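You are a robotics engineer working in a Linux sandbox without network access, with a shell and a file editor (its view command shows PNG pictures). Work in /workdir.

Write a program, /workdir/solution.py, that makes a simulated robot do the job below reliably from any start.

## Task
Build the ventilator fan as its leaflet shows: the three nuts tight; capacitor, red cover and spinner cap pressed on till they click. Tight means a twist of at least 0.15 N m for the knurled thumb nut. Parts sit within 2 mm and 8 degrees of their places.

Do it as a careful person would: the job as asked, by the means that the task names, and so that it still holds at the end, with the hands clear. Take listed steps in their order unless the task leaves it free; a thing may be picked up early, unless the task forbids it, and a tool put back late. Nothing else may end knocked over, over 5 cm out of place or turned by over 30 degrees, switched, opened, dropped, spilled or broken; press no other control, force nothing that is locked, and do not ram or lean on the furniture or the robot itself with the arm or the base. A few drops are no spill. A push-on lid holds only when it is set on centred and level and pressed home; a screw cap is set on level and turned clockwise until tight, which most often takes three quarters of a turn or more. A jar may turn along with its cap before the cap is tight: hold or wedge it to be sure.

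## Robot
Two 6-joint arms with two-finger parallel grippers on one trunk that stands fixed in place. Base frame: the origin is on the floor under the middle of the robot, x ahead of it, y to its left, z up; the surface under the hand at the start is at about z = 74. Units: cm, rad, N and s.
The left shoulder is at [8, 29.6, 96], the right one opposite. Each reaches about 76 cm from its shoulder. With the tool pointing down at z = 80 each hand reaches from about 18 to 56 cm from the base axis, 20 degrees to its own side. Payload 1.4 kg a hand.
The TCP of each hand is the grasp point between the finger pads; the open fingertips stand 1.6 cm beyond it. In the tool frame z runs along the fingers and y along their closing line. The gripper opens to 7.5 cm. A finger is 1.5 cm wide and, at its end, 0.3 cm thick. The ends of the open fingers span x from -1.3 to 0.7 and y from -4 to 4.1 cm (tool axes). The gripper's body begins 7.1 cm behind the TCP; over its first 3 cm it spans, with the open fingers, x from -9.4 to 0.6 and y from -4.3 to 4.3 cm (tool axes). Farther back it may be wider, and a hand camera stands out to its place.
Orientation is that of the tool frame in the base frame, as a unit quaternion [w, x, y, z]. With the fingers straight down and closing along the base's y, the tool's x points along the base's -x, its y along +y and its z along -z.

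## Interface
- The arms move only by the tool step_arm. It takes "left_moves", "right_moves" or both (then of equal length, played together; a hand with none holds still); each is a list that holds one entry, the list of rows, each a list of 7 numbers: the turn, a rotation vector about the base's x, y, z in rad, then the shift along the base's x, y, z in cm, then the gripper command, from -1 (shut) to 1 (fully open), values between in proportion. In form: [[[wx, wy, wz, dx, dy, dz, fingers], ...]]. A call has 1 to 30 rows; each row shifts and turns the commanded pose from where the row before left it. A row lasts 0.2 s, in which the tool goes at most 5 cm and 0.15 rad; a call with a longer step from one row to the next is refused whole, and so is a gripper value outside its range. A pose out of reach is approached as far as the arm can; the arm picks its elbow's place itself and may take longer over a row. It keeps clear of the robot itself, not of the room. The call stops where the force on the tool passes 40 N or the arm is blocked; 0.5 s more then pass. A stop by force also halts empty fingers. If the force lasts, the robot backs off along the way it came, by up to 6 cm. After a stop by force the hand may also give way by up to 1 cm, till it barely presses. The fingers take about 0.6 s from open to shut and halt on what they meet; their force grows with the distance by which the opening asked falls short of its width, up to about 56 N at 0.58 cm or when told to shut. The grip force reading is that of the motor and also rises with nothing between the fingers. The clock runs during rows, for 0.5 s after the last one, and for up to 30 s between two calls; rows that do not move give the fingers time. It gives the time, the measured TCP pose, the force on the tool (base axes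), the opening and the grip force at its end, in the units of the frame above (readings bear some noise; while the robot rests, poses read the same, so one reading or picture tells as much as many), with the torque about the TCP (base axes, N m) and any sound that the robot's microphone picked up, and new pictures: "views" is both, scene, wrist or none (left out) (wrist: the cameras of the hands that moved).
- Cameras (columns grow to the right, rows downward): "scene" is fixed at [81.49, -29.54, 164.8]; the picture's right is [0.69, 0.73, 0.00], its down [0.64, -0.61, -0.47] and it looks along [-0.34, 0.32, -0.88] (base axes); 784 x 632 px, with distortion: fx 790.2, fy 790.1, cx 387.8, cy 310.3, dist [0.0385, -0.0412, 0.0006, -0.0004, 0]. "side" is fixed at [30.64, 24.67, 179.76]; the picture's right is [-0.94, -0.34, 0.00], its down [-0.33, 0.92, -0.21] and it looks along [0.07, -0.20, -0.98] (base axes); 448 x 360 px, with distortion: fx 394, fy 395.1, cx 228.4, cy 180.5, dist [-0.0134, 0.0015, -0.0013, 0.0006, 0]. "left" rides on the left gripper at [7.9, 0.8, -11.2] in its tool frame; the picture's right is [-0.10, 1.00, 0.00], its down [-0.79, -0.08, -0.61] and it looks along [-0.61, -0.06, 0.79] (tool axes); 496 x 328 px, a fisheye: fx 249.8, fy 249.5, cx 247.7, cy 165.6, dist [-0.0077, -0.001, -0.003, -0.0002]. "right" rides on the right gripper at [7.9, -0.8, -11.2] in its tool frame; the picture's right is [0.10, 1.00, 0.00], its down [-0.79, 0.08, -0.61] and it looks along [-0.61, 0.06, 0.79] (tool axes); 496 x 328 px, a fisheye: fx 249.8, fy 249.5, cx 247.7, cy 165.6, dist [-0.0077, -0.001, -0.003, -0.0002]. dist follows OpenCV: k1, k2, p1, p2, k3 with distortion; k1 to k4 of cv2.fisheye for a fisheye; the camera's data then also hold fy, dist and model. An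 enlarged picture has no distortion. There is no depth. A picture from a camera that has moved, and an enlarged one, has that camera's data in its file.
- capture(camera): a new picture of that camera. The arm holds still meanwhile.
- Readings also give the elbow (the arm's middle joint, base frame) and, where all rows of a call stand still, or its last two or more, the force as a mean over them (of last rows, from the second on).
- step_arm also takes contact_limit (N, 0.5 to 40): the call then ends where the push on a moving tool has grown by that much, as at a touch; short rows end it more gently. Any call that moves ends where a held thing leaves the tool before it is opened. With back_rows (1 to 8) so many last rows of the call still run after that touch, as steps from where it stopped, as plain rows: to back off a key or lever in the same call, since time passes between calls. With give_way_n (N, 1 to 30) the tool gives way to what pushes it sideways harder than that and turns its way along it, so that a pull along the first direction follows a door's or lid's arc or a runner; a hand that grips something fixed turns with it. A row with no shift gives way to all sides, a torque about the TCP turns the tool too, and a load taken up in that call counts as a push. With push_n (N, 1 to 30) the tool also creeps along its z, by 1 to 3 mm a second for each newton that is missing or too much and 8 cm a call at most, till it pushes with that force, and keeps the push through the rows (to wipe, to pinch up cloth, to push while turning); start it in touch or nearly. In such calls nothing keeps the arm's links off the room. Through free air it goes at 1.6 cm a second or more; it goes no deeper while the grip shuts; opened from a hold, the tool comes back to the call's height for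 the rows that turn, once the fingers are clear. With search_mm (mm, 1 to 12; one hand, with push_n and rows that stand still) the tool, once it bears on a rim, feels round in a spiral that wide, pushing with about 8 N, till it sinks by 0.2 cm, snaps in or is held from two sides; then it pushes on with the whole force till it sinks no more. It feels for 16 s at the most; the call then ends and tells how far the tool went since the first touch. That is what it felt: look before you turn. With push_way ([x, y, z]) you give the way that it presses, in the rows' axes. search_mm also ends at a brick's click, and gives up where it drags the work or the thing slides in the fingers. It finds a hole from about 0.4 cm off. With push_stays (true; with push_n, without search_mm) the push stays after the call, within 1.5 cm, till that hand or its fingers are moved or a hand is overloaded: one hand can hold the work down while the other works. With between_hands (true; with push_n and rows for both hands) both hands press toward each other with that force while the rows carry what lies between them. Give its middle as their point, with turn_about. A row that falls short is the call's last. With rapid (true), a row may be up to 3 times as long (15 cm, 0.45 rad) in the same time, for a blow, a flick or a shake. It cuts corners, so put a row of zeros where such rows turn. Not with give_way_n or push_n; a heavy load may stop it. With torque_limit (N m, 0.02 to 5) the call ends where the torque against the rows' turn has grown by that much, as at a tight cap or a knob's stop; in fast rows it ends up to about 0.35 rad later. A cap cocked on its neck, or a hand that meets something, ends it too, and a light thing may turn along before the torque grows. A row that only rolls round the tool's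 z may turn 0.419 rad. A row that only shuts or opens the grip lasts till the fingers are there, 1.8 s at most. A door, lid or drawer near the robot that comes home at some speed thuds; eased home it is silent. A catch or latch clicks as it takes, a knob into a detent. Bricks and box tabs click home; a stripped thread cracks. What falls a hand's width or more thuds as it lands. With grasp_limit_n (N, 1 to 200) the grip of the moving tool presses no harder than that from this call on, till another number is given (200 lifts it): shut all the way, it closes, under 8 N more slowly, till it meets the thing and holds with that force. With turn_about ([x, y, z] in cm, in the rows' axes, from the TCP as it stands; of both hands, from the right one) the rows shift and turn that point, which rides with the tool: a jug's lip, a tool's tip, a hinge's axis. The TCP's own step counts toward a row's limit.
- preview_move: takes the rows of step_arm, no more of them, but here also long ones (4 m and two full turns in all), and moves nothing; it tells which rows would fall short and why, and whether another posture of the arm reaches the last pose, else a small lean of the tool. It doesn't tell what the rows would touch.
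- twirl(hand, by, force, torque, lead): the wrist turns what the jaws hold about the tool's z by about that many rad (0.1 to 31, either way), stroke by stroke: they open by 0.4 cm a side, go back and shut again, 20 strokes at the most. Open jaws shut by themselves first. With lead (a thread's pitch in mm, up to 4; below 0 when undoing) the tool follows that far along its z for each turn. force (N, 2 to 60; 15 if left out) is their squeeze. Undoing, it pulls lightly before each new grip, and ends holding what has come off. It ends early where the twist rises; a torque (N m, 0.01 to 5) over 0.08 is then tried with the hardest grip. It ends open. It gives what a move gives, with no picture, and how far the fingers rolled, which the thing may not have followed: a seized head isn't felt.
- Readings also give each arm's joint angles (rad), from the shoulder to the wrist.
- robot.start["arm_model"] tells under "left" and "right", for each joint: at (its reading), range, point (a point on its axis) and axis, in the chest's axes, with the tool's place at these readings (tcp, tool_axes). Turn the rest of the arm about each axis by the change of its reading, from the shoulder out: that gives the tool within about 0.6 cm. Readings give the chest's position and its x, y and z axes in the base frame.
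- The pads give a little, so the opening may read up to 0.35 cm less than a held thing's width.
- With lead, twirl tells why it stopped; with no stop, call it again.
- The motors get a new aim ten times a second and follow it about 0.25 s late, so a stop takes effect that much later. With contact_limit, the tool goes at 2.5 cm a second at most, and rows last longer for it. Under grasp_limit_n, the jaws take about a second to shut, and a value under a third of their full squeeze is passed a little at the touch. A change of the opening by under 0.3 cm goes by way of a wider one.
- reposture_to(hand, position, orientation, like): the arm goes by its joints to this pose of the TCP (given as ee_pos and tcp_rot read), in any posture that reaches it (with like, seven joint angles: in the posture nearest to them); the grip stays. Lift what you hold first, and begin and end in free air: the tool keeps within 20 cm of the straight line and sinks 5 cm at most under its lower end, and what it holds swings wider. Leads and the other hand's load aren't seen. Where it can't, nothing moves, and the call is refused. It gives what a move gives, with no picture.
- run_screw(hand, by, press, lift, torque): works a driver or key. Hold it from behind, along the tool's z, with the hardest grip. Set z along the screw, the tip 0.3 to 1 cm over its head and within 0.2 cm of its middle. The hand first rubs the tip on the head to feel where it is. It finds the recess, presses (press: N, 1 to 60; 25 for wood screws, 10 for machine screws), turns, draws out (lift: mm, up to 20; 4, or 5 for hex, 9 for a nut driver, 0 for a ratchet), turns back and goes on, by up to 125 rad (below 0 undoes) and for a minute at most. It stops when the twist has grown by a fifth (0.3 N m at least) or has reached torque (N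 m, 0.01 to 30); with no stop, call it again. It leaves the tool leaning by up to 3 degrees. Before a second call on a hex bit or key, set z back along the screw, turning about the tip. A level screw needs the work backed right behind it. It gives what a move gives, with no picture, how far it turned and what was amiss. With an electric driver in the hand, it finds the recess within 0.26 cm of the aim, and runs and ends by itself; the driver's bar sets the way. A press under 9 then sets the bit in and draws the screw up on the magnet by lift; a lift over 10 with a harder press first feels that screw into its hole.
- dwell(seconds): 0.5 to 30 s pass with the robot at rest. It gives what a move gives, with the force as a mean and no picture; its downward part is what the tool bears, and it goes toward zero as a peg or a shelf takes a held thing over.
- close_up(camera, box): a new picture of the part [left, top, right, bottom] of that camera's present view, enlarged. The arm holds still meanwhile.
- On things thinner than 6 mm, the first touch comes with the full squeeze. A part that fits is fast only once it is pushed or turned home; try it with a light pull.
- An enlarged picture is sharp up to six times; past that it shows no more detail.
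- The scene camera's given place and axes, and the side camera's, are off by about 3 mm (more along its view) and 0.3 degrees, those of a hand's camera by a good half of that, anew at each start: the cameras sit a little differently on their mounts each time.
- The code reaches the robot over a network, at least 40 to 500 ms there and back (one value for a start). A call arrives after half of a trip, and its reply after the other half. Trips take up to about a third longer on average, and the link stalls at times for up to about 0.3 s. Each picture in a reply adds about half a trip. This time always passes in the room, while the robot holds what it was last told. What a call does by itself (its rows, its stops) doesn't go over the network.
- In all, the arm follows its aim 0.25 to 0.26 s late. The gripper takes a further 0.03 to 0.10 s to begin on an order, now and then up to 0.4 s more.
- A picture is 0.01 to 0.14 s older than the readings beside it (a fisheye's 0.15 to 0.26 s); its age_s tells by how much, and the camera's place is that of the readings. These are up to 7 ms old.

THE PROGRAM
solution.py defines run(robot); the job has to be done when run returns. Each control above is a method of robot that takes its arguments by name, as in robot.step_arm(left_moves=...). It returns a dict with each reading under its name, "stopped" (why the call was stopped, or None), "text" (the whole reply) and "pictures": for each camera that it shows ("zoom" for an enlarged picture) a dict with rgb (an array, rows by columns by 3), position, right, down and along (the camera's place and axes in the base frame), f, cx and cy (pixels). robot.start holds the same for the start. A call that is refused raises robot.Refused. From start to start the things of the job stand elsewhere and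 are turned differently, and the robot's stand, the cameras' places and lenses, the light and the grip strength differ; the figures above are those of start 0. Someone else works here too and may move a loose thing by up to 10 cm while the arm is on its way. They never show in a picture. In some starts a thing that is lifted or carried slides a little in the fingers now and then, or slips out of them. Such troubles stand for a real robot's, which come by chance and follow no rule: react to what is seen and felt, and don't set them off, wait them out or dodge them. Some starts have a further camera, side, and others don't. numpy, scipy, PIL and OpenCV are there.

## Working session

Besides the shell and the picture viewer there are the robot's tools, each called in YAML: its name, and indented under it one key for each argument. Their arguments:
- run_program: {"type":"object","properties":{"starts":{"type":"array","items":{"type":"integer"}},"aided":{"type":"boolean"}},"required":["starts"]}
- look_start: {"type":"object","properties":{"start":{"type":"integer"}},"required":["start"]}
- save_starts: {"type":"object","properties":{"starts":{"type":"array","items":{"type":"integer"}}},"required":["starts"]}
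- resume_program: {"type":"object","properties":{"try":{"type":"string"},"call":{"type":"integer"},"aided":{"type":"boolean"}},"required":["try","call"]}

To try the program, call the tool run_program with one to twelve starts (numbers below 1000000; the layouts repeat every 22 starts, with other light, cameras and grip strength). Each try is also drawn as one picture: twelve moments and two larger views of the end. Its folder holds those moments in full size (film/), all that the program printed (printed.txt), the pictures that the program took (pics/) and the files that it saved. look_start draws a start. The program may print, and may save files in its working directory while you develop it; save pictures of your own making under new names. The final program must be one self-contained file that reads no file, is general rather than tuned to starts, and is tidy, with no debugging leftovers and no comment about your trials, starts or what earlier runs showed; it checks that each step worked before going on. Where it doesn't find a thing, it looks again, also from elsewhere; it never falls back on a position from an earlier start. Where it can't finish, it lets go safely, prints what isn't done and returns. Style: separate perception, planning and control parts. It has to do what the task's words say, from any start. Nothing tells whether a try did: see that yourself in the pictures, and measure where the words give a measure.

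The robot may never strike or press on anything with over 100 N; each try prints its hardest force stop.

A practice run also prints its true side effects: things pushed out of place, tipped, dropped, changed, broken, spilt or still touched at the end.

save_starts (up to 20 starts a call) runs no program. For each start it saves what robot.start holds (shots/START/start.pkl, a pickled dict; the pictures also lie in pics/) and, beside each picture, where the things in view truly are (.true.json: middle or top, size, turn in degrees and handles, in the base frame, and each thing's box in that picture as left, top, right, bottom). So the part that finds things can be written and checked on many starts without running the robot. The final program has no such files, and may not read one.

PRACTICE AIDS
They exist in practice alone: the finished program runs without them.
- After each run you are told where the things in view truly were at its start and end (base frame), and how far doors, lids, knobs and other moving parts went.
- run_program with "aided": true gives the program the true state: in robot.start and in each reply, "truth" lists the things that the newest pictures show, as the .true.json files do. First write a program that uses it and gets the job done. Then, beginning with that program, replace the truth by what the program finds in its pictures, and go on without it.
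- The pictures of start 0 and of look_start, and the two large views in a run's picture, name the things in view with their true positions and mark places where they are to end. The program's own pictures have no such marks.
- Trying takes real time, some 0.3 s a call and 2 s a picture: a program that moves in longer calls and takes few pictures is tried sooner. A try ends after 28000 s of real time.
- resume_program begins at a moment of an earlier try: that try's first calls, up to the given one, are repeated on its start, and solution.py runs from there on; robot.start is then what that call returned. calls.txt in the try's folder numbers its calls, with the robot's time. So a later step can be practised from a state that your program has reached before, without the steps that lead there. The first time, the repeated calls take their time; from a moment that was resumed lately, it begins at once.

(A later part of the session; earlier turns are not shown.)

View /workdir/runs/002_start0/pics/001_zoom.png

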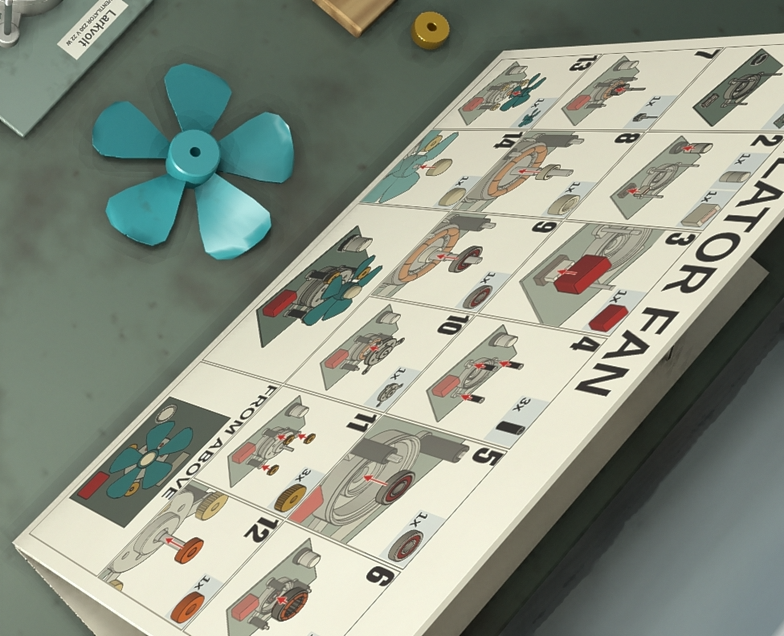

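View /workdir/runs/002_start0/pics/005_zoom.png

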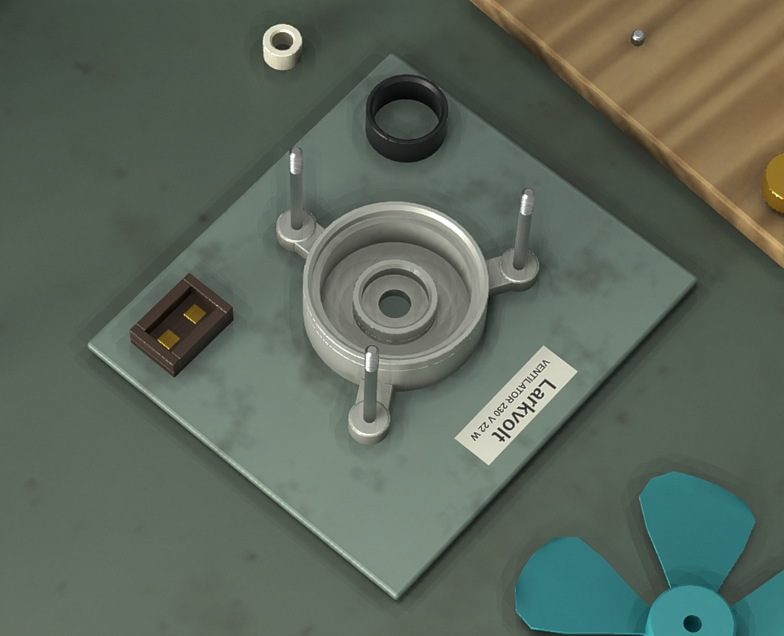

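View /workdir/runs/002_start0/pics/006_zoom.png

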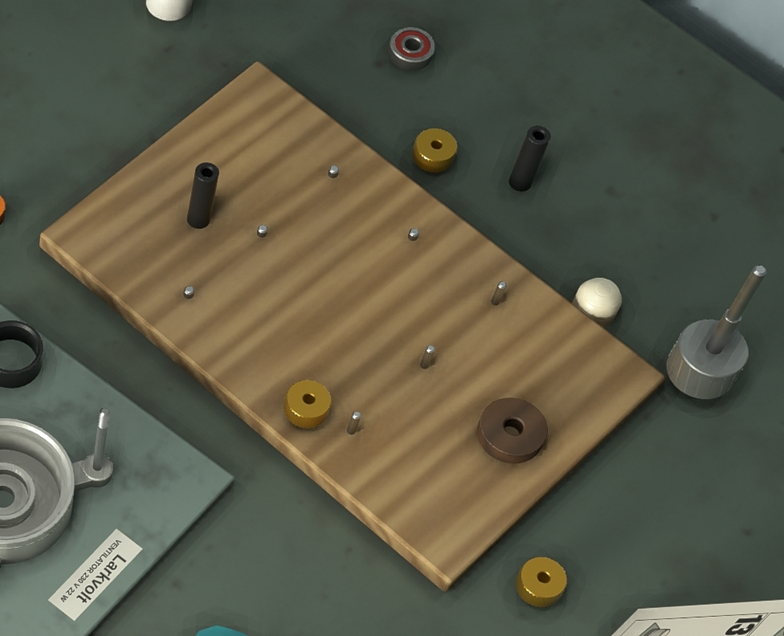

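View /workdir/runs/002_start0/film.png

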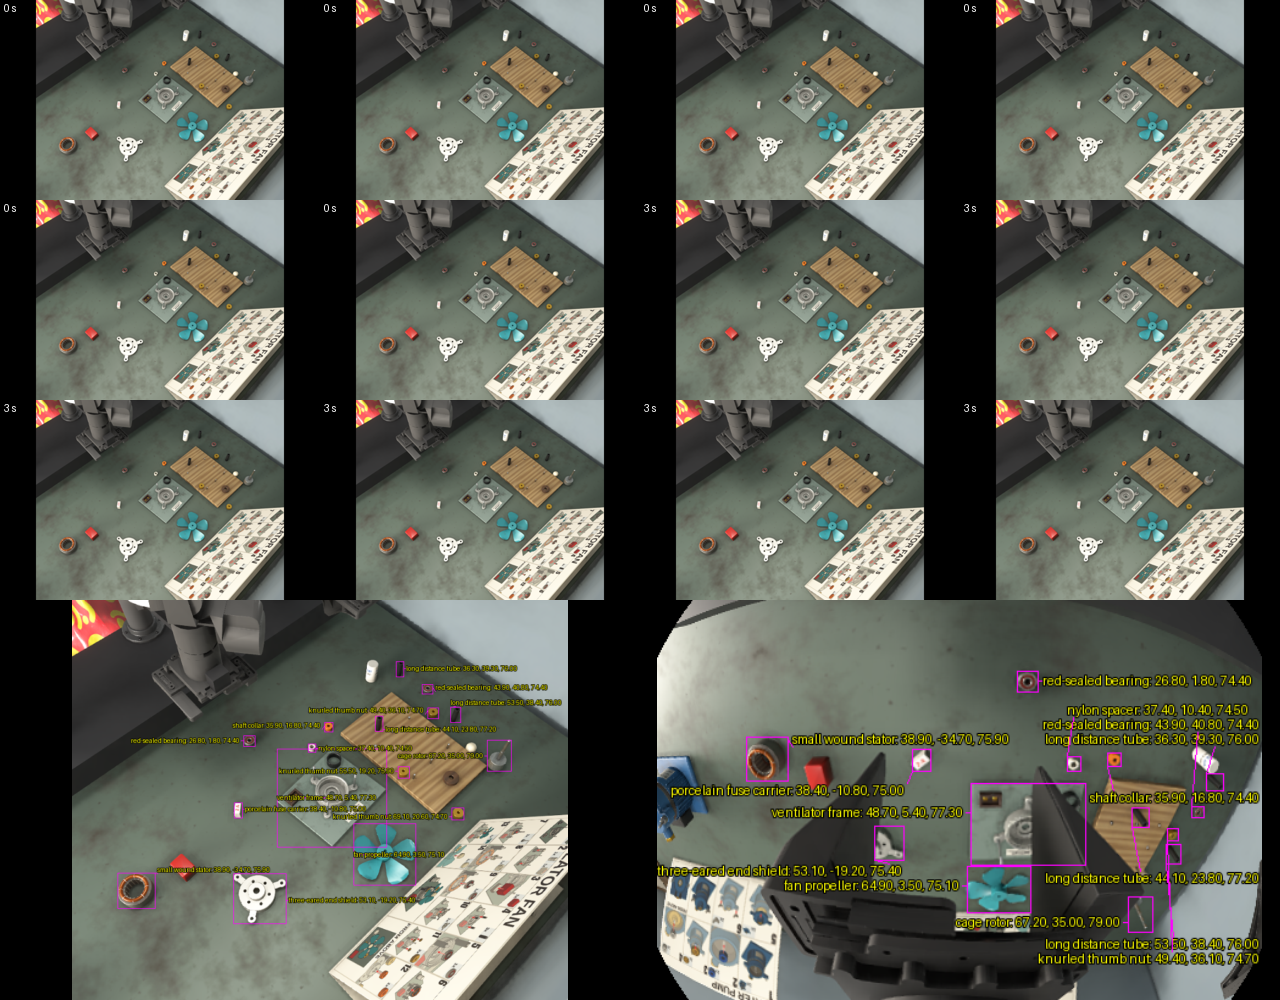

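```bash
cd /workdir; mkdir -p v; python3 -c "
import cv2, numpy as np
for k in range(0,20,4):
    ims=[cv2.imread(f'shots/{i}/pics/000_scene.png') for i in range(k,k+4)]
    print([im.shape for im in ims])
    ims=[cv2.resize(im,(784,632)) for im in ims]
    for i,im in enumerate(ims): cv2.putText(im,str(k+i),(10,30),0,1,(0,255,255),2)
    cv2.imwrite(f'v/m{k}.jpg',np.vstack([np.hstack(ims[:2]),np.hstack(ims[2:])]))
"
for i in $(seq 0 19); do cat shots/$i/pics/000_scene.json; echo; done;  for i in $(seq 0 19); do cat shots/$i/pics/000_side.json; echo; done
```

```text
[(632, 784, 3), (632, 784, 3), (632, 784, 3), (632, 784, 3)]
[(632, 784, 3), (632, 784, 3), (632, 784, 3), (632, 784, 3)]
[(632, 784, 3), (632, 784, 3), (632, 784, 3), (632, 784, 3)]
[(632, 784, 3), (632, 784, 3), (632, 784, 3), (632, 784, 3)]
[(632, 784, 3), (632, 784, 3), (632, 784, 3), (632, 784, 3)]
{"position": [81.49, -29.54, 164.8], "right": [0.6872, 0.7265, 0.0], "down": [0.6412, -0.6065, -0.47], "along": [-0.3415, 0.323, -0.8827], "f": 790.2, "cx": 387.8, "cy": 310.3, "fy": 790.1, "dist": [0.0385, -0.0412, 0.0006, -0.0004, 0], "model": "radial", "age_s": 0.048}
{"position": [61.0, -106.6, 166.74], "right": [0.9893, 0.1458, 0.0], "down": [0.0969, -0.6575, -0.7472], "along": [-0.1089, 0.7392, -0.6646], "f": 850.1, "cx": 387.8, "cy": 310.3, "fy": 850.0, "dist": [0.0385, -0.0412, 0.0006, -0.0004, 0], "model": "radial", "age_s": 0.044}
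{"position": [19.56, -72.0, 145.96], "right": [0.9154, -0.4025, 0.0], "down": [-0.2546, -0.579, -0.7746], "along": [0.3118, 0.7091, -0.6325], "f": 707.6, "cx": 387.8, "cy": 310.3, "fy": 707.5, "dist": [0.0385, -0.0412, 0.0006, -0.0004, 0], "model": "radial", "age_s": 0.034}
{"position": [64.82, -60.36, 156.72], "right": [0.9573, 0.2892, 0.0], "down": [0.2382, -0.7883, -0.5673], "along": [-0.1641, 0.543, -0.8235], "f": 724.2, "cx": 387.8, "cy": 310.3, "fy": 724.0, "dist": [0.0385, -0.0412, 0.0006, -0.0004, 0], "model": "radial", "age_s": 0.033}
{"position": [78.21, 31.45, 164.91], "right": [-0.6932, 0.7207, 0.0], "down": [0.6165, 0.593, -0.518], "along": [-0.3733, -0.3591, -0.8554], "f": 619.3, "cx": 387.8, "cy": 310.3, "fy": 619.2, "dist": [0.0385, -0.0412, 0.0006, -0.0004, 0], "model": "radial", "age_s": 0.035}
{"position": [73.29, -62.9, 153.56], "right": [0.9077, 0.4197, 0.0], "down": [0.309, -0.6683, -0.6767], "along": [-0.284, 0.6142, -0.7363], "f": 687.1, "cx": 387.8, "cy": 310.3, "fy": 687.0, "dist": [0.0385, -0.0412, 0.0006, -0.0004, 0], "model": "radial", "age_s": 0.015}
{"position": [79.52, -73.24, 135.07], "right": [0.8833, 0.4688, 0.0], "down": [0.2667, -0.5026, -0.8223], "along": [-0.3855, 0.7264, -0.569], "f": 743.1, "cx": 387.8, "cy": 310.3, "fy": 743.0, "dist": [0.0385, -0.0412, 0.0006, -0.0004, 0], "model": "radial", "age_s": 0.029}
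{"position": [72.9, -59.43, 158.62], "right": [0.9033, 0.429, 0.0], "down": [0.3528, -0.743, -0.5688], "along": [-0.244, 0.5138, -0.8225], "f": 638.9, "cx": 387.8, "cy": 310.3, "fy": 638.8, "dist": [0.0385, -0.0412, 0.0006, -0.0004, 0], "model": "radial", "age_s": 0.076}
{"position": [3.22, -78.72, 137.53], "right": [0.9029, -0.4298, 0.0], "down": [-0.2386, -0.5013, -0.8317], "along": [0.3575, 0.751, -0.5552], "f": 708.6, "cx": 387.8, "cy": 310.3, "fy": 708.4, "dist": [0.0385, -0.0412, 0.0006, -0.0004, 0], "model": "radial", "age_s": 0.028}
{"position": [32.16, -73.94, 141.56], "right": [0.9668, -0.2557, 0.0], "down": [-0.1612, -0.6096, -0.7762], "along": [0.1985, 0.7504, -0.6305], "f": 809.6, "cx": 387.8, "cy": 310.3, "fy": 809.4, "dist": [0.0385, -0.0412, 0.0006, -0.0004, 0], "model": "radial", "age_s": 0.098}
{"position": [52.51, -67.42, 141.16], "right": [0.9933, 0.116, 0.0], "down": [0.0746, -0.6392, -0.7654], "along": [-0.0888, 0.7602, -0.6436], "f": 650.2, "cx": 387.8, "cy": 310.3, "fy": 650.1, "dist": [0.0385, -0.0412, 0.0006, -0.0004, 0], "model": "radial", "age_s": 0.023}
{"position": [43.18, -64.9, 159.45], "right": [1.0, -0.0035, 0.0], "down": [-0.0029, -0.8055, -0.5926], "along": [0.0021, 0.5926, -0.8055], "f": 646.6, "cx": 387.8, "cy": 310.3, "fy": 646.5, "dist": [0.0385, -0.0412, 0.0006, -0.0004, 0], "model": "radial", "age_s": 0.103}
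{"position": [81.16, -52.12, 147.85], "right": [0.849, 0.5283, 0.0], "down": [0.3767, -0.6053, -0.7012], "along": [-0.3705, 0.5954, -0.7129], "f": 655.8, "cx": 387.8, "cy": 310.3, "fy": 655.7, "dist": [0.0385, -0.0412, 0.0006, -0.0004, 0], "model": "radial", "age_s": 0.08}
{"position": [80.18, -51.9, 158.05], "right": [0.8424, 0.5389, 0.0], "down": [0.4405, -0.6887, -0.5759], "along": [-0.3103, 0.4852, -0.8175], "f": 648.5, "cx": 387.8, "cy": 310.3, "fy": 648.4, "dist": [0.0385, -0.0412, 0.0006, -0.0004, 0], "model": "radial", "age_s": 0.111}
{"position": [57.36, -63.87, 155.47], "right": [0.9792, 0.2028, 0.0], "down": [0.1628, -0.7858, -0.5967], "along": [-0.121, 0.5843, -0.8025], "f": 703.7, "cx": 387.8, "cy": 310.3, "fy": 703.6, "dist": [0.0385, -0.0412, 0.0006, -0.0004, 0], "model": "radial", "age_s": 0.082}
{"position": [-1.16, -105.06, 162.73], "right": [0.9293, -0.3693, 0.0], "down": [-0.2194, -0.5522, -0.8043], "along": [0.2971, 0.7475, -0.5942], "f": 850.1, "cx": 387.8, "cy": 310.3, "fy": 850.0, "dist": [0.0385, -0.0412, 0.0006, -0.0004, 0], "model": "radial", "age_s": 0.018}
{"position": [67.36, -85.79, 182.29], "right": [0.9708, 0.24, 0.0], "down": [0.1859, -0.7518, -0.6327], "along": [-0.1519, 0.6142, -0.7744], "f": 850.1, "cx": 387.8, "cy": 310.3, "fy": 850.0, "dist": [0.0385, -0.0412, 0.0006, -0.0004, 0], "model": "radial", "age_s": 0.118}
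{"position": [77.81, -94.83, 166.53], "right": [0.9526, 0.3042, 0.0], "down": [0.2044, -0.6403, -0.7404], "along": [-0.2252, 0.7054, -0.6721], "f": 850.1, "cx": 387.8, "cy": 310.3, "fy": 850.0, "dist": [0.0385, -0.0412, 0.0006, -0.0004, 0], "model": "radial", "age_s": 0.077}
{"position": [30.9, -58.72, 164.1], "right": [0.9763, -0.2166, 0.0], "down": [-0.1804, -0.8131, -0.5534], "along": [0.1199, 0.5402, -0.8329], "f": 745.1, "cx": 387.8, "cy": 310.3, "fy": 745.0, "dist": [0.0385, -0.0412, 0.0006, -0.0004, 0], "model": "radial", "age_s": 0.069}
{"position": [82.71, 28.31, 159.87], "right": [-0.7262, 0.6874, 0.0], "down": [0.5838, 0.6168, -0.528], "along": [-0.363, -0.3834, -0.8493], "f": 727.3, "cx": 387.8, "cy": 310.3, "fy": 727.2, "dist": [0.0385, -0.0412, 0.0006, -0.0004, 0], "model": "radial", "age_s": 0.098}
{"position": [30.64, 24.67, 179.76], "right": [-0.9409, -0.3386, 0.0], "down": [-0.3309, 0.9196, -0.2119], "along": [0.0718, -0.1994, -0.9773], "f": 394.0, "cx": 228.4, "cy": 180.5, "fy": 395.1, "dist": [-0.0134, 0.0015, -0.0013, 0.0006, 0], "model": "radial", "age_s": 0.018}
{"position": [23.6, -9.25, 181.34], "right": [0.0486, -0.9988, 0.0], "down": [-0.9773, -0.0476, -0.2064], "along": [0.2061, 0.01, -0.9785], "f": 394.8, "cx": 228.4, "cy": 180.5, "fy": 395.8, "dist": [-0.0134, 0.0015, -0.0013, 0.0006, 0], "model": "radial", "age_s": 0.086}
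{"position": [17.73, -6.52, 181.93], "right": [0.4514, -0.8923, 0.0], "down": [-0.8515, -0.4307, -0.299], "along": [0.2668, 0.135, -0.9542], "f": 336.0, "cx": 228.4, "cy": 180.5, "fy": 336.9, "dist": [-0.0134, 0.0015, -0.0013, 0.0006, 0], "model": "radial", "age_s": 0.055}
{"position": [14.68, -26.02, 212.99], "right": [0.6135, -0.7897, 0.0], "down": [-0.7489, -0.5818, -0.3173], "along": [0.2506, 0.1946, -0.9483], "f": 479.3, "cx": 228.4, "cy": 180.5, "fy": 480.6, "dist": [-0.0134, 0.0015, -0.0013, 0.0006, 0], "model": "radial", "age_s": 0.036}
{"position": [27.94, -31.4, 177.76], "right": [0.9017, -0.4324, 0.0], "down": [-0.4114, -0.8578, -0.308], "along": [0.1332, 0.2777, -0.9514], "f": 406.6, "cx": 228.4, "cy": 180.5, "fy": 407.7, "dist": [-0.0134, 0.0015, -0.0013, 0.0006, 0], "model": "radial", "age_s": 0.028}
{"position": [25.42, -14.3, 182.69], "right": [0.7075, -0.7067, 0.0], "down": [-0.6787, -0.6795, -0.2785], "along": [0.1968, 0.197, -0.9604], "f": 408.6, "cx": 228.4, "cy": 180.5, "fy": 409.7, "dist": [-0.0134, 0.0015, -0.0013, 0.0006, 0], "model": "radial", "age_s": 0.046}
{"position": [28.14, -31.73, 177.95], "right": [0.9262, -0.377, 0.0], "down": [-0.3507, -0.8615, -0.3672], "along": [0.1384, 0.3401, -0.9301], "f": 380.0, "cx": 228.4, "cy": 180.5, "fy": 381.0, "dist": [-0.0134, 0.0015, -0.0013, 0.0006, 0], "model": "radial", "age_s": 0.044}
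{"position": [16.81, 20.93, 211.22], "right": [-0.5659, -0.8245, 0.0], "down": [-0.7873, 0.5403, -0.297], "along": [0.2449, -0.1681, -0.9549], "f": 479.3, "cx": 228.4, "cy": 180.5, "fy": 480.6, "dist": [-0.0134, 0.0015, -0.0013, 0.0006, 0], "model": "radial", "age_s": 0.094}
{"position": [10.79, -24.49, 214.93], "right": [0.3696, -0.9292, 0.0], "down": [-0.8932, -0.3553, -0.2756], "along": [0.2561, 0.1019, -0.9613], "f": 479.3, "cx": 228.4, "cy": 180.5, "fy": 480.6, "dist": [-0.0134, 0.0015, -0.0013, 0.0006, 0], "model": "radial", "age_s": 0.026}
{"position": [63.79, -15.07, 177.52], "right": [0.6731, 0.7396, 0.0], "down": [0.7129, -0.6488, -0.2662], "along": [-0.1968, 0.1791, -0.9639], "f": 318.8, "cx": 228.4, "cy": 180.5, "fy": 319.7, "dist": [-0.0134, 0.0015, -0.0013, 0.0006, 0], "model": "radial", "age_s": 0.095}
{"position": [31.73, -0.33, 179.74], "right": [0.5424, -0.8401, 0.0], "down": [-0.8297, -0.5357, -0.1567], "along": [0.1317, 0.085, -0.9876], "f": 399.3, "cx": 228.4, "cy": 180.5, "fy": 400.4, "dist": [-0.0134, 0.0015, -0.0013, 0.0006, 0], "model": "radial", "age_s": 0.026}
{"position": [12.23, -41.59, 208.51], "right": [0.7936, -0.6084, 0.0], "down": [-0.5587, -0.7288, -0.3959], "along": [0.2409, 0.3142, -0.9183], "f": 479.3, "cx": 228.4, "cy": 180.5, "fy": 480.6, "dist": [-0.0134, 0.0015, -0.0013, 0.0006, 0], "model": "radial", "age_s": 0.111}
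{"position": [26.96, -4.6, 181.52], "right": [0.7411, -0.6714, 0.0], "down": [-0.6542, -0.722, -0.2251], "along": [0.1511, 0.1668, -0.9743], "f": 358.2, "cx": 228.4, "cy": 180.5, "fy": 359.1, "dist": [-0.0134, 0.0015, -0.0013, 0.0006, 0], "model": "radial", "age_s": 0.077}
{"position": [24.37, -26.7, 177.4], "right": [0.7766, -0.63, 0.0], "down": [-0.5888, -0.7258, -0.3557], "along": [0.2241, 0.2762, -0.9346], "f": 424.5, "cx": 228.4, "cy": 180.5, "fy": 425.6, "dist": [-0.0134, 0.0015, -0.0013, 0.0006, 0], "model": "radial", "age_s": 0.092}
{"position": [29.02, -5.45, 177.76], "right": [-0.0325, -0.9995, 0.0], "down": [-0.9872, 0.0321, -0.1562], "along": [0.1561, -0.0051, -0.9877], "f": 317.7, "cx": 228.4, "cy": 180.5, "fy": 318.5, "dist": [-0.0134, 0.0015, -0.0013, 0.0006, 0], "model": "radial", "age_s": 0.093}
{"position": [15.42, -10.97, 216.59], "right": [0.1595, -0.9872, 0.0], "down": [-0.9689, -0.1565, -0.1915], "along": [0.1891, 0.0305, -0.9815], "f": 479.3, "cx": 228.4, "cy": 180.5, "fy": 480.6, "dist": [-0.0134, 0.0015, -0.0013, 0.0006, 0], "model": "radial", "age_s": 0.034}
{"position": [30.31, -6.83, 180.88], "right": [0.1994, -0.9799, 0.0], "down": [-0.9686, -0.1971, -0.1513], "along": [0.1482, 0.0302, -0.9885], "f": 400.5, "cx": 228.4, "cy": 180.5, "fy": 401.6, "dist": [-0.0134, 0.0015, -0.0013, 0.0006, 0], "model": "radial", "age_s": 0.098}
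{"position": [16.94, -9.19, 210.12], "right": [0.1147, -0.9934, 0.0], "down": [-0.9654, -0.1115, -0.2357], "along": [0.2341, 0.027, -0.9718], "f": 479.3, "cx": 228.4, "cy": 180.5, "fy": 480.6, "dist": [-0.0134, 0.0015, -0.0013, 0.0006, 0], "model": "radial", "age_s": 0.079}
{"position": [59.57, -22.16, 213.8], "right": [0.7978, 0.603, 0.0], "down": [0.5913, -0.7824, -0.1955], "along": [-0.1179, 0.1559, -0.9807], "f": 471.1, "cx": 228.4, "cy": 180.5, "fy": 472.4, "dist": [-0.0134, 0.0015, -0.0013, 0.0006, 0], "model": "radial", "age_s": 0.112}
{"position": [28.76, -13.65, 178.75], "right": [0.4962, -0.8682, 0.0], "down": [-0.8468, -0.484, -0.2206], "along": [0.1915, 0.1095, -0.9754], "f": 434.5, "cx": 228.4, "cy": 180.5, "fy": 435.6, "dist": [-0.0134, 0.0015, -0.0013, 0.0006, 0], "model": "radial", "age_s": 0.105}
```

View /workdir/v/m0.jpg

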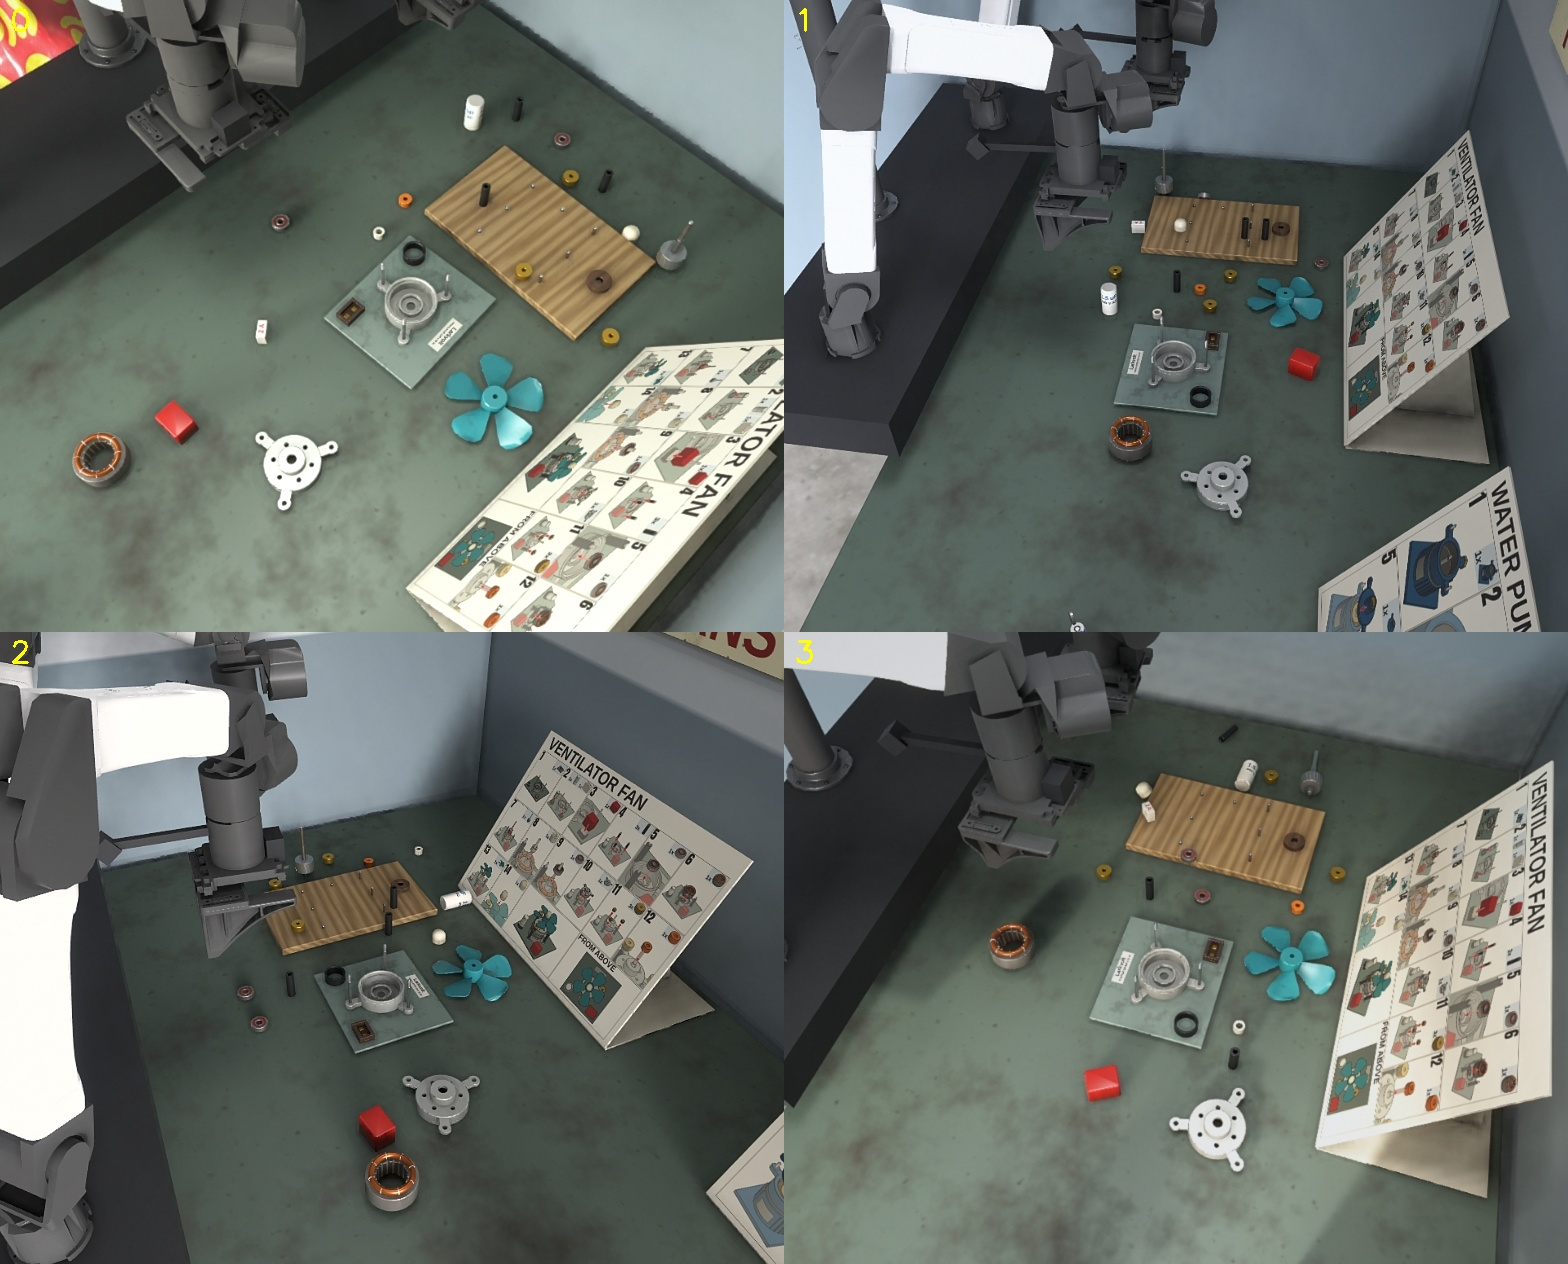

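View /workdir/v/m4.jpg

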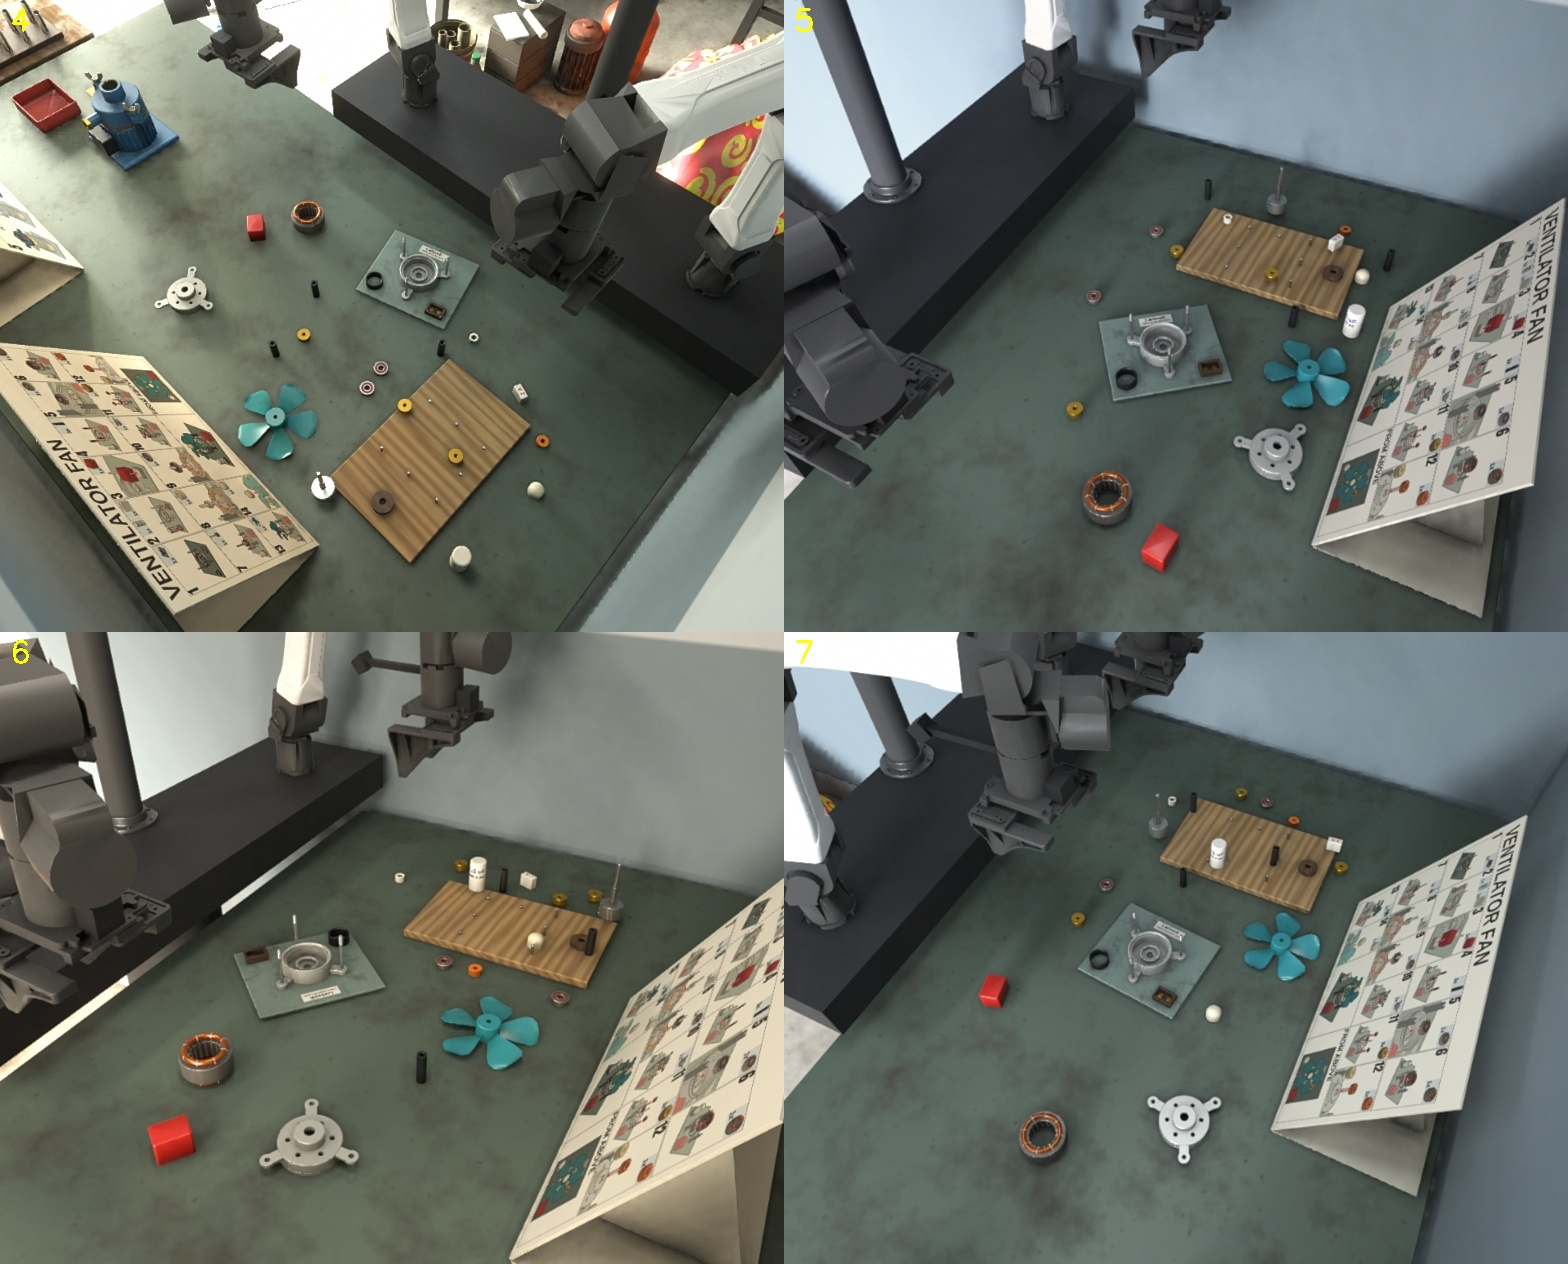

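View /workdir/v/m8.jpg

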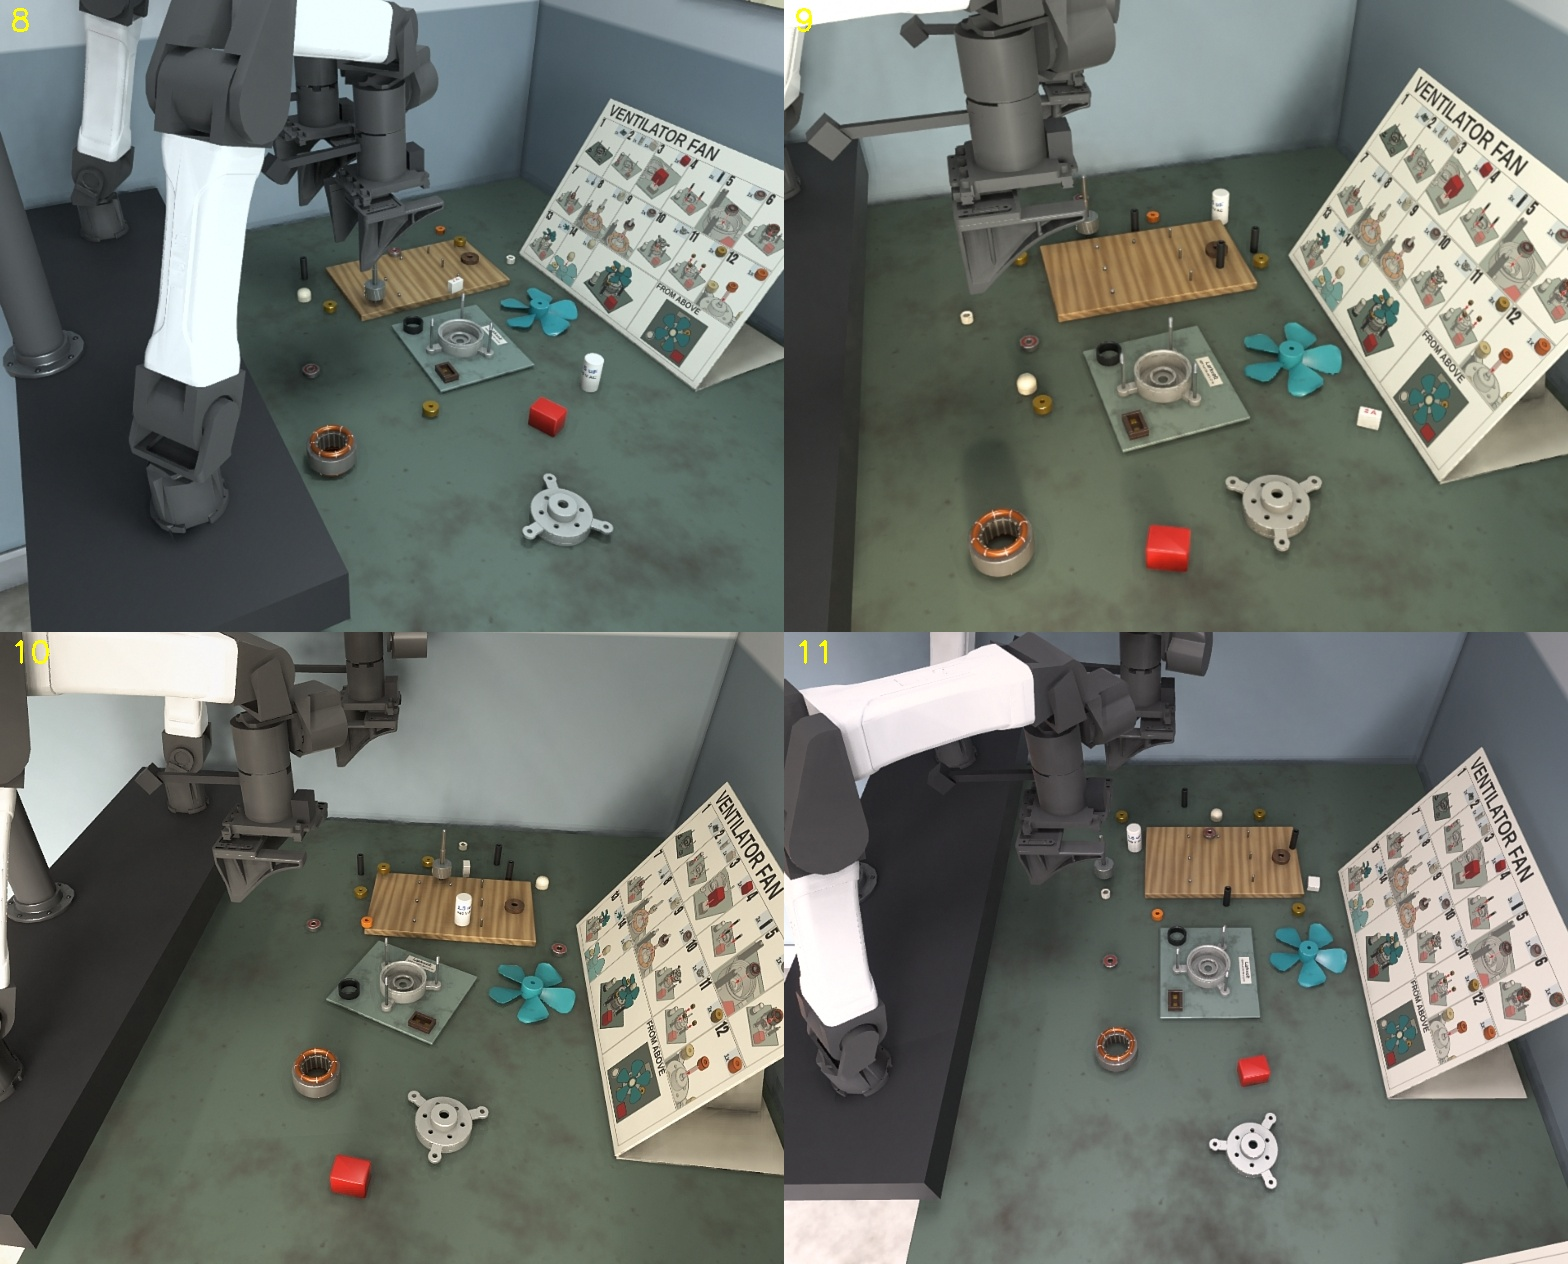

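```bash
cd /workdir; python3 -c "
import json,glob,collections
for i in range(20):
    seen={}
    for f in glob.glob(f'shots/{i}/pics/*.true.json'):
        for t in json.load(open(f))['things']:
            seen[(t['name'],tuple(t['centre']))]=t
    s=[]
    for k,t in sorted(seen.items()):
        s.append('%s(%.0f,%.0f%s%s)'%(t['name'].split()[-1][:5],t['centre'][0],t['centre'][1],'' if abs(t['foot_top_z'][0]-74)<.05 else ',z%.1f'%t['foot_top_z'][0],' TILT%d'%t['tilt'] if t['tilt'] else '')+('y%d'%t['yaw'] if 'frame' in t['name'] else ''))
    print(i,len(seen),' '.join(s))
"
```

```text
0 16 rotor(67,35) prope(65,4) nut(49,36) nut(56,19,z75.2) nut(69,21) tube(36,39) tube(44,24,z75.2) tube(54,38) space(37,10) carri(38,-11) beari(27,2) beari(44,41) colla(36,17) stato(39,-35) shiel(53,-19) frame(49,5)y-85
1 16 rotor(39,28) prope(64,-0) nut(35,3) nut(52,-4) nut(54,5) tube(46,0) tube(56,15,z75.2) tube(59,15,z75.2) space(44,-6) carri(36,16) beari(47,27,z73.6 TILT59) beari(69,11) colla(50,1) stato(44,-33) shiel(58,-37) frame(48,-18)y90
2 16 rotor(50,33) prope(64,-4) nut(43,16,z75.2) nut(43,30) nut(55,35) tube(38,3) tube(57,11) tube(60,16,z75.2) space(72,31) carri(38,24) beari(32,6) beari(32,-1) colla(62,31) stato(38,-32) shiel(50,-23) frame(49,-3)y-90
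3 16 rotor(61,32,z73.8 TILT90) prope(65,-5) nut(36,2) nut(55,29) nut(69,12) tube(44,0) tube(46,38,z73.8 TILT90) tube(62,-22) space(61,-16) carri(39,15,z75.2) beari(47,8,z75.2) beari(51,2) colla(64,5) stato(29,-14) shiel(61,-31) frame(50,-12)y90
4 16 rotor(68,8) prope(65,-5) nut(50,8,z75.2) nut(51,19,z75.2) nut(52,-13) tube(39,5) tube(45,-18) tube(58,-14) space(33,8) carri(36,19) beari(48,0) beari(52,1) colla(40,26) stato(36,-30) shiel(61,-32) frame(30,-7)y106
5 16 rotor(49,33) prope(65,-0) nut(38,16) nut(38,-19) nut(54,16,z75.2) tube(37,32) tube(60,8) tube(71,27) space(43,26,z75.2) carri(62,27,z75.2) beari(30,1) beari(32,19) colla(62,33) stato(49,-29) shiel(64,-14) frame(45,-4)y36
6 16 rotor(65,25) prope(58,-7) nut(39,30) nut(57,27) nut(61,30) tube(47,26) tube(54,-18) tube(65,14,z75.2) space(31,22) carri(50,30) beari(47,4) beari(64,3) colla(52,4) stato(32,-28) shiel(50,-32) frame(32,-7)y-130
7 16 rotor(36,12) prope(64,-1) nut(33,-10) nut(46,28) nut(68,18) tube(40,20,z75.2) tube(45,4) tube(57,14,z75.2) space(35,21) carri(66,22,z75.2) beari(34,-2) beari(51,28) colla(57,26) stato(47,-43) shiel(63,-32) frame(47,-12)y-6
8 16 rotor(42,8,z75.2) prope(65,-5) nut(35,11) nut(38,-18) nut(64,19,z75.2) tube(35,22) tube(51,30) tube(54,29) space(70,12) carri(56,6,z75.2) beari(27,-3) beari(52,21,z75.2) colla(64,27) stato(24,-20) shiel(44,-38) frame(49,-7)y-92
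9 16 rotor(46,26) prope(65,-8) nut(35,-8) nut(36,22) nut(69,12) tube(53,25) tube(62,12,z75.2) tube(69,16) space(28,11) carri(70,-19) beari(35,4) beari(47,36) colla(57,28) stato(29,-26) shiel(57,-27) frame(49,-8)y-86
10 16 rotor(51,27,z75.2) prope(65,2) nut(37,22) nut(40,28,z75.2) nut(48,33) tube(36,29) tube(60,35) tube(62,30) space(54,40) carri(55,31 TILT90) beari(31,13) beari(70,12) colla(39,14,z75.2) stato(38,-17) shiel(53,-23) frame(47,0)y-23
11 16 rotor(32,12) prope(65,-5) nut(34,27) nut(60,27) nut(65,4) tube(46,31) tube(53,6) tube(66,18,z75.2) space(32,8) carri(68,10 TILT90) beari(34,-6) beari(51,21,z75.2) colla(41,3) stato(36,-22) shiel(54,-35) frame(49,-8)y-90
12 16 rotor(45,41) prope(65,5) nut(32,11) nut(46,16) nut(53,10) tube(34,18) tube(36,30) tube(53,22,z75.2) space(54,43) carri(69,16) beari(28,23) beari(37,35) colla(63,19,z75.2) stato(29,1) shiel(58,-21) frame(49,-1)y-179
13 16 rotor(38,-6) prope(65,-5) nut(41,15,z75.2) nut(53,27) nut(56,8,z75.2) tube(38,2) tube(43,5) tube(63,30) space(63,4) carri(59,21,z75.2) beari(33,3) beari(73,18) colla(24,-4) stato(24,-16) shiel(50,-36) frame(50,-7)y-89
14 16 rotor(40,25) prope(61,-3) nut(35,20) nut(63,25) nut(64,19,z75.2) tube(46,26) tube(48,10,z75.2) tube(70,11) space(54,-14) carri(70,16) beari(59,9,z75.2) beari(77,12) colla(50,28) stato(55,-23) shiel(42,-35) frame(35,-4)y96
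15 16 rotor(35,8) prope(65,-3) nut(34,-7) nut(52,15,z75.2) nut(69,22) tube(42,4) tube(45,20,z75.2) tube(61,24,z75.2) space(28,12) carri(55,25 TILT90) beari(46,6) beari(52,4) colla(57,30) stato(34,-18) shiel(62,-24) frame(49,-8)y-90
16 16 rotor(54,28) prope(61,-6) nut(36,10) nut(47,30) nut(59,28) tube(40,29) tube(47,11,z75.2) tube(60,19,z75.2) space(65,4) carri(35,19) beari(50,-8) beari(73,17) colla(50,11,z75.2) stato(39,-22) shiel(33,-9) frame(58,-29)y79
17 16 rotor(60,30) prope(65,-5) nut(38,24,z73.4 TILT55) nut(47,5) nut(52,8,z75.2) tube(36,12) tube(37,-8) tube(41,6) space(41,9,z75.2) carri(61,25) beari(47,24,z73.8 TILT47) beari(55,13,z75.2) colla(62,4) stato(28,-17) shiel(57,-27) frame(49,-8)y-90
18 16 rotor(50,28) prope(65,-5) nut(52,12,z75.2) nut(54,18,z75.2) nut(61,27) tube(41,26,z73.9 TILT90) tube(57,5,z73.9 TILT90) tube(64,-14) space(49,-16) carri(42,21,z75.2) beari(25,5) beari(34,7) colla(64,20,z75.2) stato(34,-35) shiel(52,-29) frame(48,-4)y-8
19 16 rotor(69,17) prope(65,-5) nut(35,23) nut(38,-14) nut(44,4) tube(38,3) tube(51,8,z75.2) tube(64,18,z75.2) space(39,9,z75.2) carri(69,9 TILT90) beari(33,9) beari(54,4) colla(45,26) stato(47,-26) shiel(63,-29) frame(49,-8)y-90
```

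```bash
cd /workdir; cat > solution.py <<'EOF'
import numpy as np
def run(robot):
    for y in (95,175,255,335):
        for x in (455,555,655):
            r = robot.close_up(camera="scene", box=[x,y,x+129,y+104])
EOF
```

```text
(no output)
```

run_program:
  starts: [2]

```text
start 2: the program ran to its end; ended at 4 s after 12 calls; force stops 0; side effects: none; picture: runs/003_start2/film.png
truly, at the start (base frame, cm): ventilator frame middle [49.3, -3.0, 77.3], turned -90.0 degrees; long distance tube middle [59.7, 15.8, 77.2], turned -170.0 degrees; long distance tube middle [56.6, 10.9, 76.0], turned 125.0 degrees; long distance tube middle [37.7, 3.4, 76.0], turned -55.0 degrees; red-sealed bearing middle [31.6, -1.0, 74.4], turned -130.0 degrees; red-sealed bearing middle [31.5, 5.9, 74.4], turned -71.0 degrees; small wound stator middle [38.3, -31.7, 75.9], turned -7.0 degrees; cage rotor middle [49.6, 32.6, 79.0], turned 19.0 degrees; nylon spacer middle [71.8, 31.3, 74.5], turned -111.0 degrees; three-eared end shield middle [50.0, -23.0, 75.4], turned 97.0 degrees; shaft collar middle [61.5, 31.4, 74.4], turned -27.0 degrees; fan propeller middle [64.4, -3.7, 75.1], turned -4.0 degrees; porcelain fuse carrier middle [37.7, 24.5, 75.0], turned -124.0 degrees; knurled thumb nut middle [43.0, 16.1, 75.9], turned 26.0 degrees; knurled thumb nut middle [54.9, 34.9, 74.7], turned -27.0 degrees; knurled thumb nut middle [43.4, 30.5, 74.7], turned -144.0 degrees
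truly, at the end (base frame, cm): ventilator frame middle [49.3, -3.0, 77.3], turned -90.0 degrees; long distance tube middle [59.7, 15.8, 77.2], turned -170.0 degrees; long distance tube middle [56.6, 10.9, 76.0], turned 125.0 degrees; long distance tube middle [37.7, 3.4, 76.0], turned -55.0 degrees; red-sealed bearing middle [31.6, -1.0, 74.4], turned -130.0 degrees; red-sealed bearing middle [31.5, 5.9, 74.4], turned -71.0 degrees; small wound stator middle [38.3, -31.7, 75.9], turned -7.0 degrees; cage rotor middle [49.6, 32.6, 79.0], turned 19.0 degrees; nylon spacer middle [71.8, 31.3, 74.5], turned -111.0 degrees; three-eared end shield middle [50.0, -23.0, 75.4], turned 97.0 degrees; shaft collar middle [61.5, 31.4, 74.4], turned -27.0 degrees; fan propeller middle [64.4, -3.7, 75.1], turned -4.0 degrees; porcelain fuse carrier middle [37.7, 24.5, 75.0], turned -124.0 degrees; knurled thumb nut middle [43.0, 16.1, 75.9], turned 26.0 degrees; knurled thumb nut middle [54.9, 34.9, 74.7], turned -27.0 degrees; knurled thumb nut middle [43.4, 30.5, 74.7], turned -144.0 degrees
```

```bash
cd /workdir; cat > /tmp/leaf.py <<'EOF'
import cv2, json, numpy as np, glob
d='runs/003_start2/pics/'
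sc=json.load(open(d+'000_scene.json'))
K=np.array([[sc['f'],0,sc['cx']],[0,sc['fy'],sc['cy']],[0,0,1]])
c=np.array([[552,98],[754,228],[606,417],[461,262]],float)
n=cv2.undistortPoints(c[:,None],K,np.array(sc['dist']))[:,0]
W,H=2000,1500
Hm=cv2.getPerspectiveTransform(np.float32([[0,0],[W,0],[W,H],[0,H]]),np.float32(n))
acc=np.zeros((H,W,3),np.uint8)
for f in sorted(glob.glob(d+'*zoom.png')):
    j=json.load(open(f[:-4]+'.json')); im=cv2.imread(f)
    Kz=np.array([[j['f'],0,j['cx']],[0,j['f'],j['cy']],[0,0,1]])
    w=cv2.warpPerspective(im,Kz@Hm,(W,H),flags=cv2.WARP_INVERSE_MAP|cv2.INTER_CUBIC)
    m=cv2.warpPerspective(np.ones(im.shape[:2],np.uint8),Kz@Hm,(W,H),flags=cv2.WARP_INVERSE_MAP|cv2.INTER_NEAREST)
    m=cv2.erode(m,np.ones((9,9)))>0
    acc[m]=w[m]
cv2.imwrite('v/leaflet.png',acc)
EOF
python3 /tmp/leaf.py
```

```text
(no output)
```

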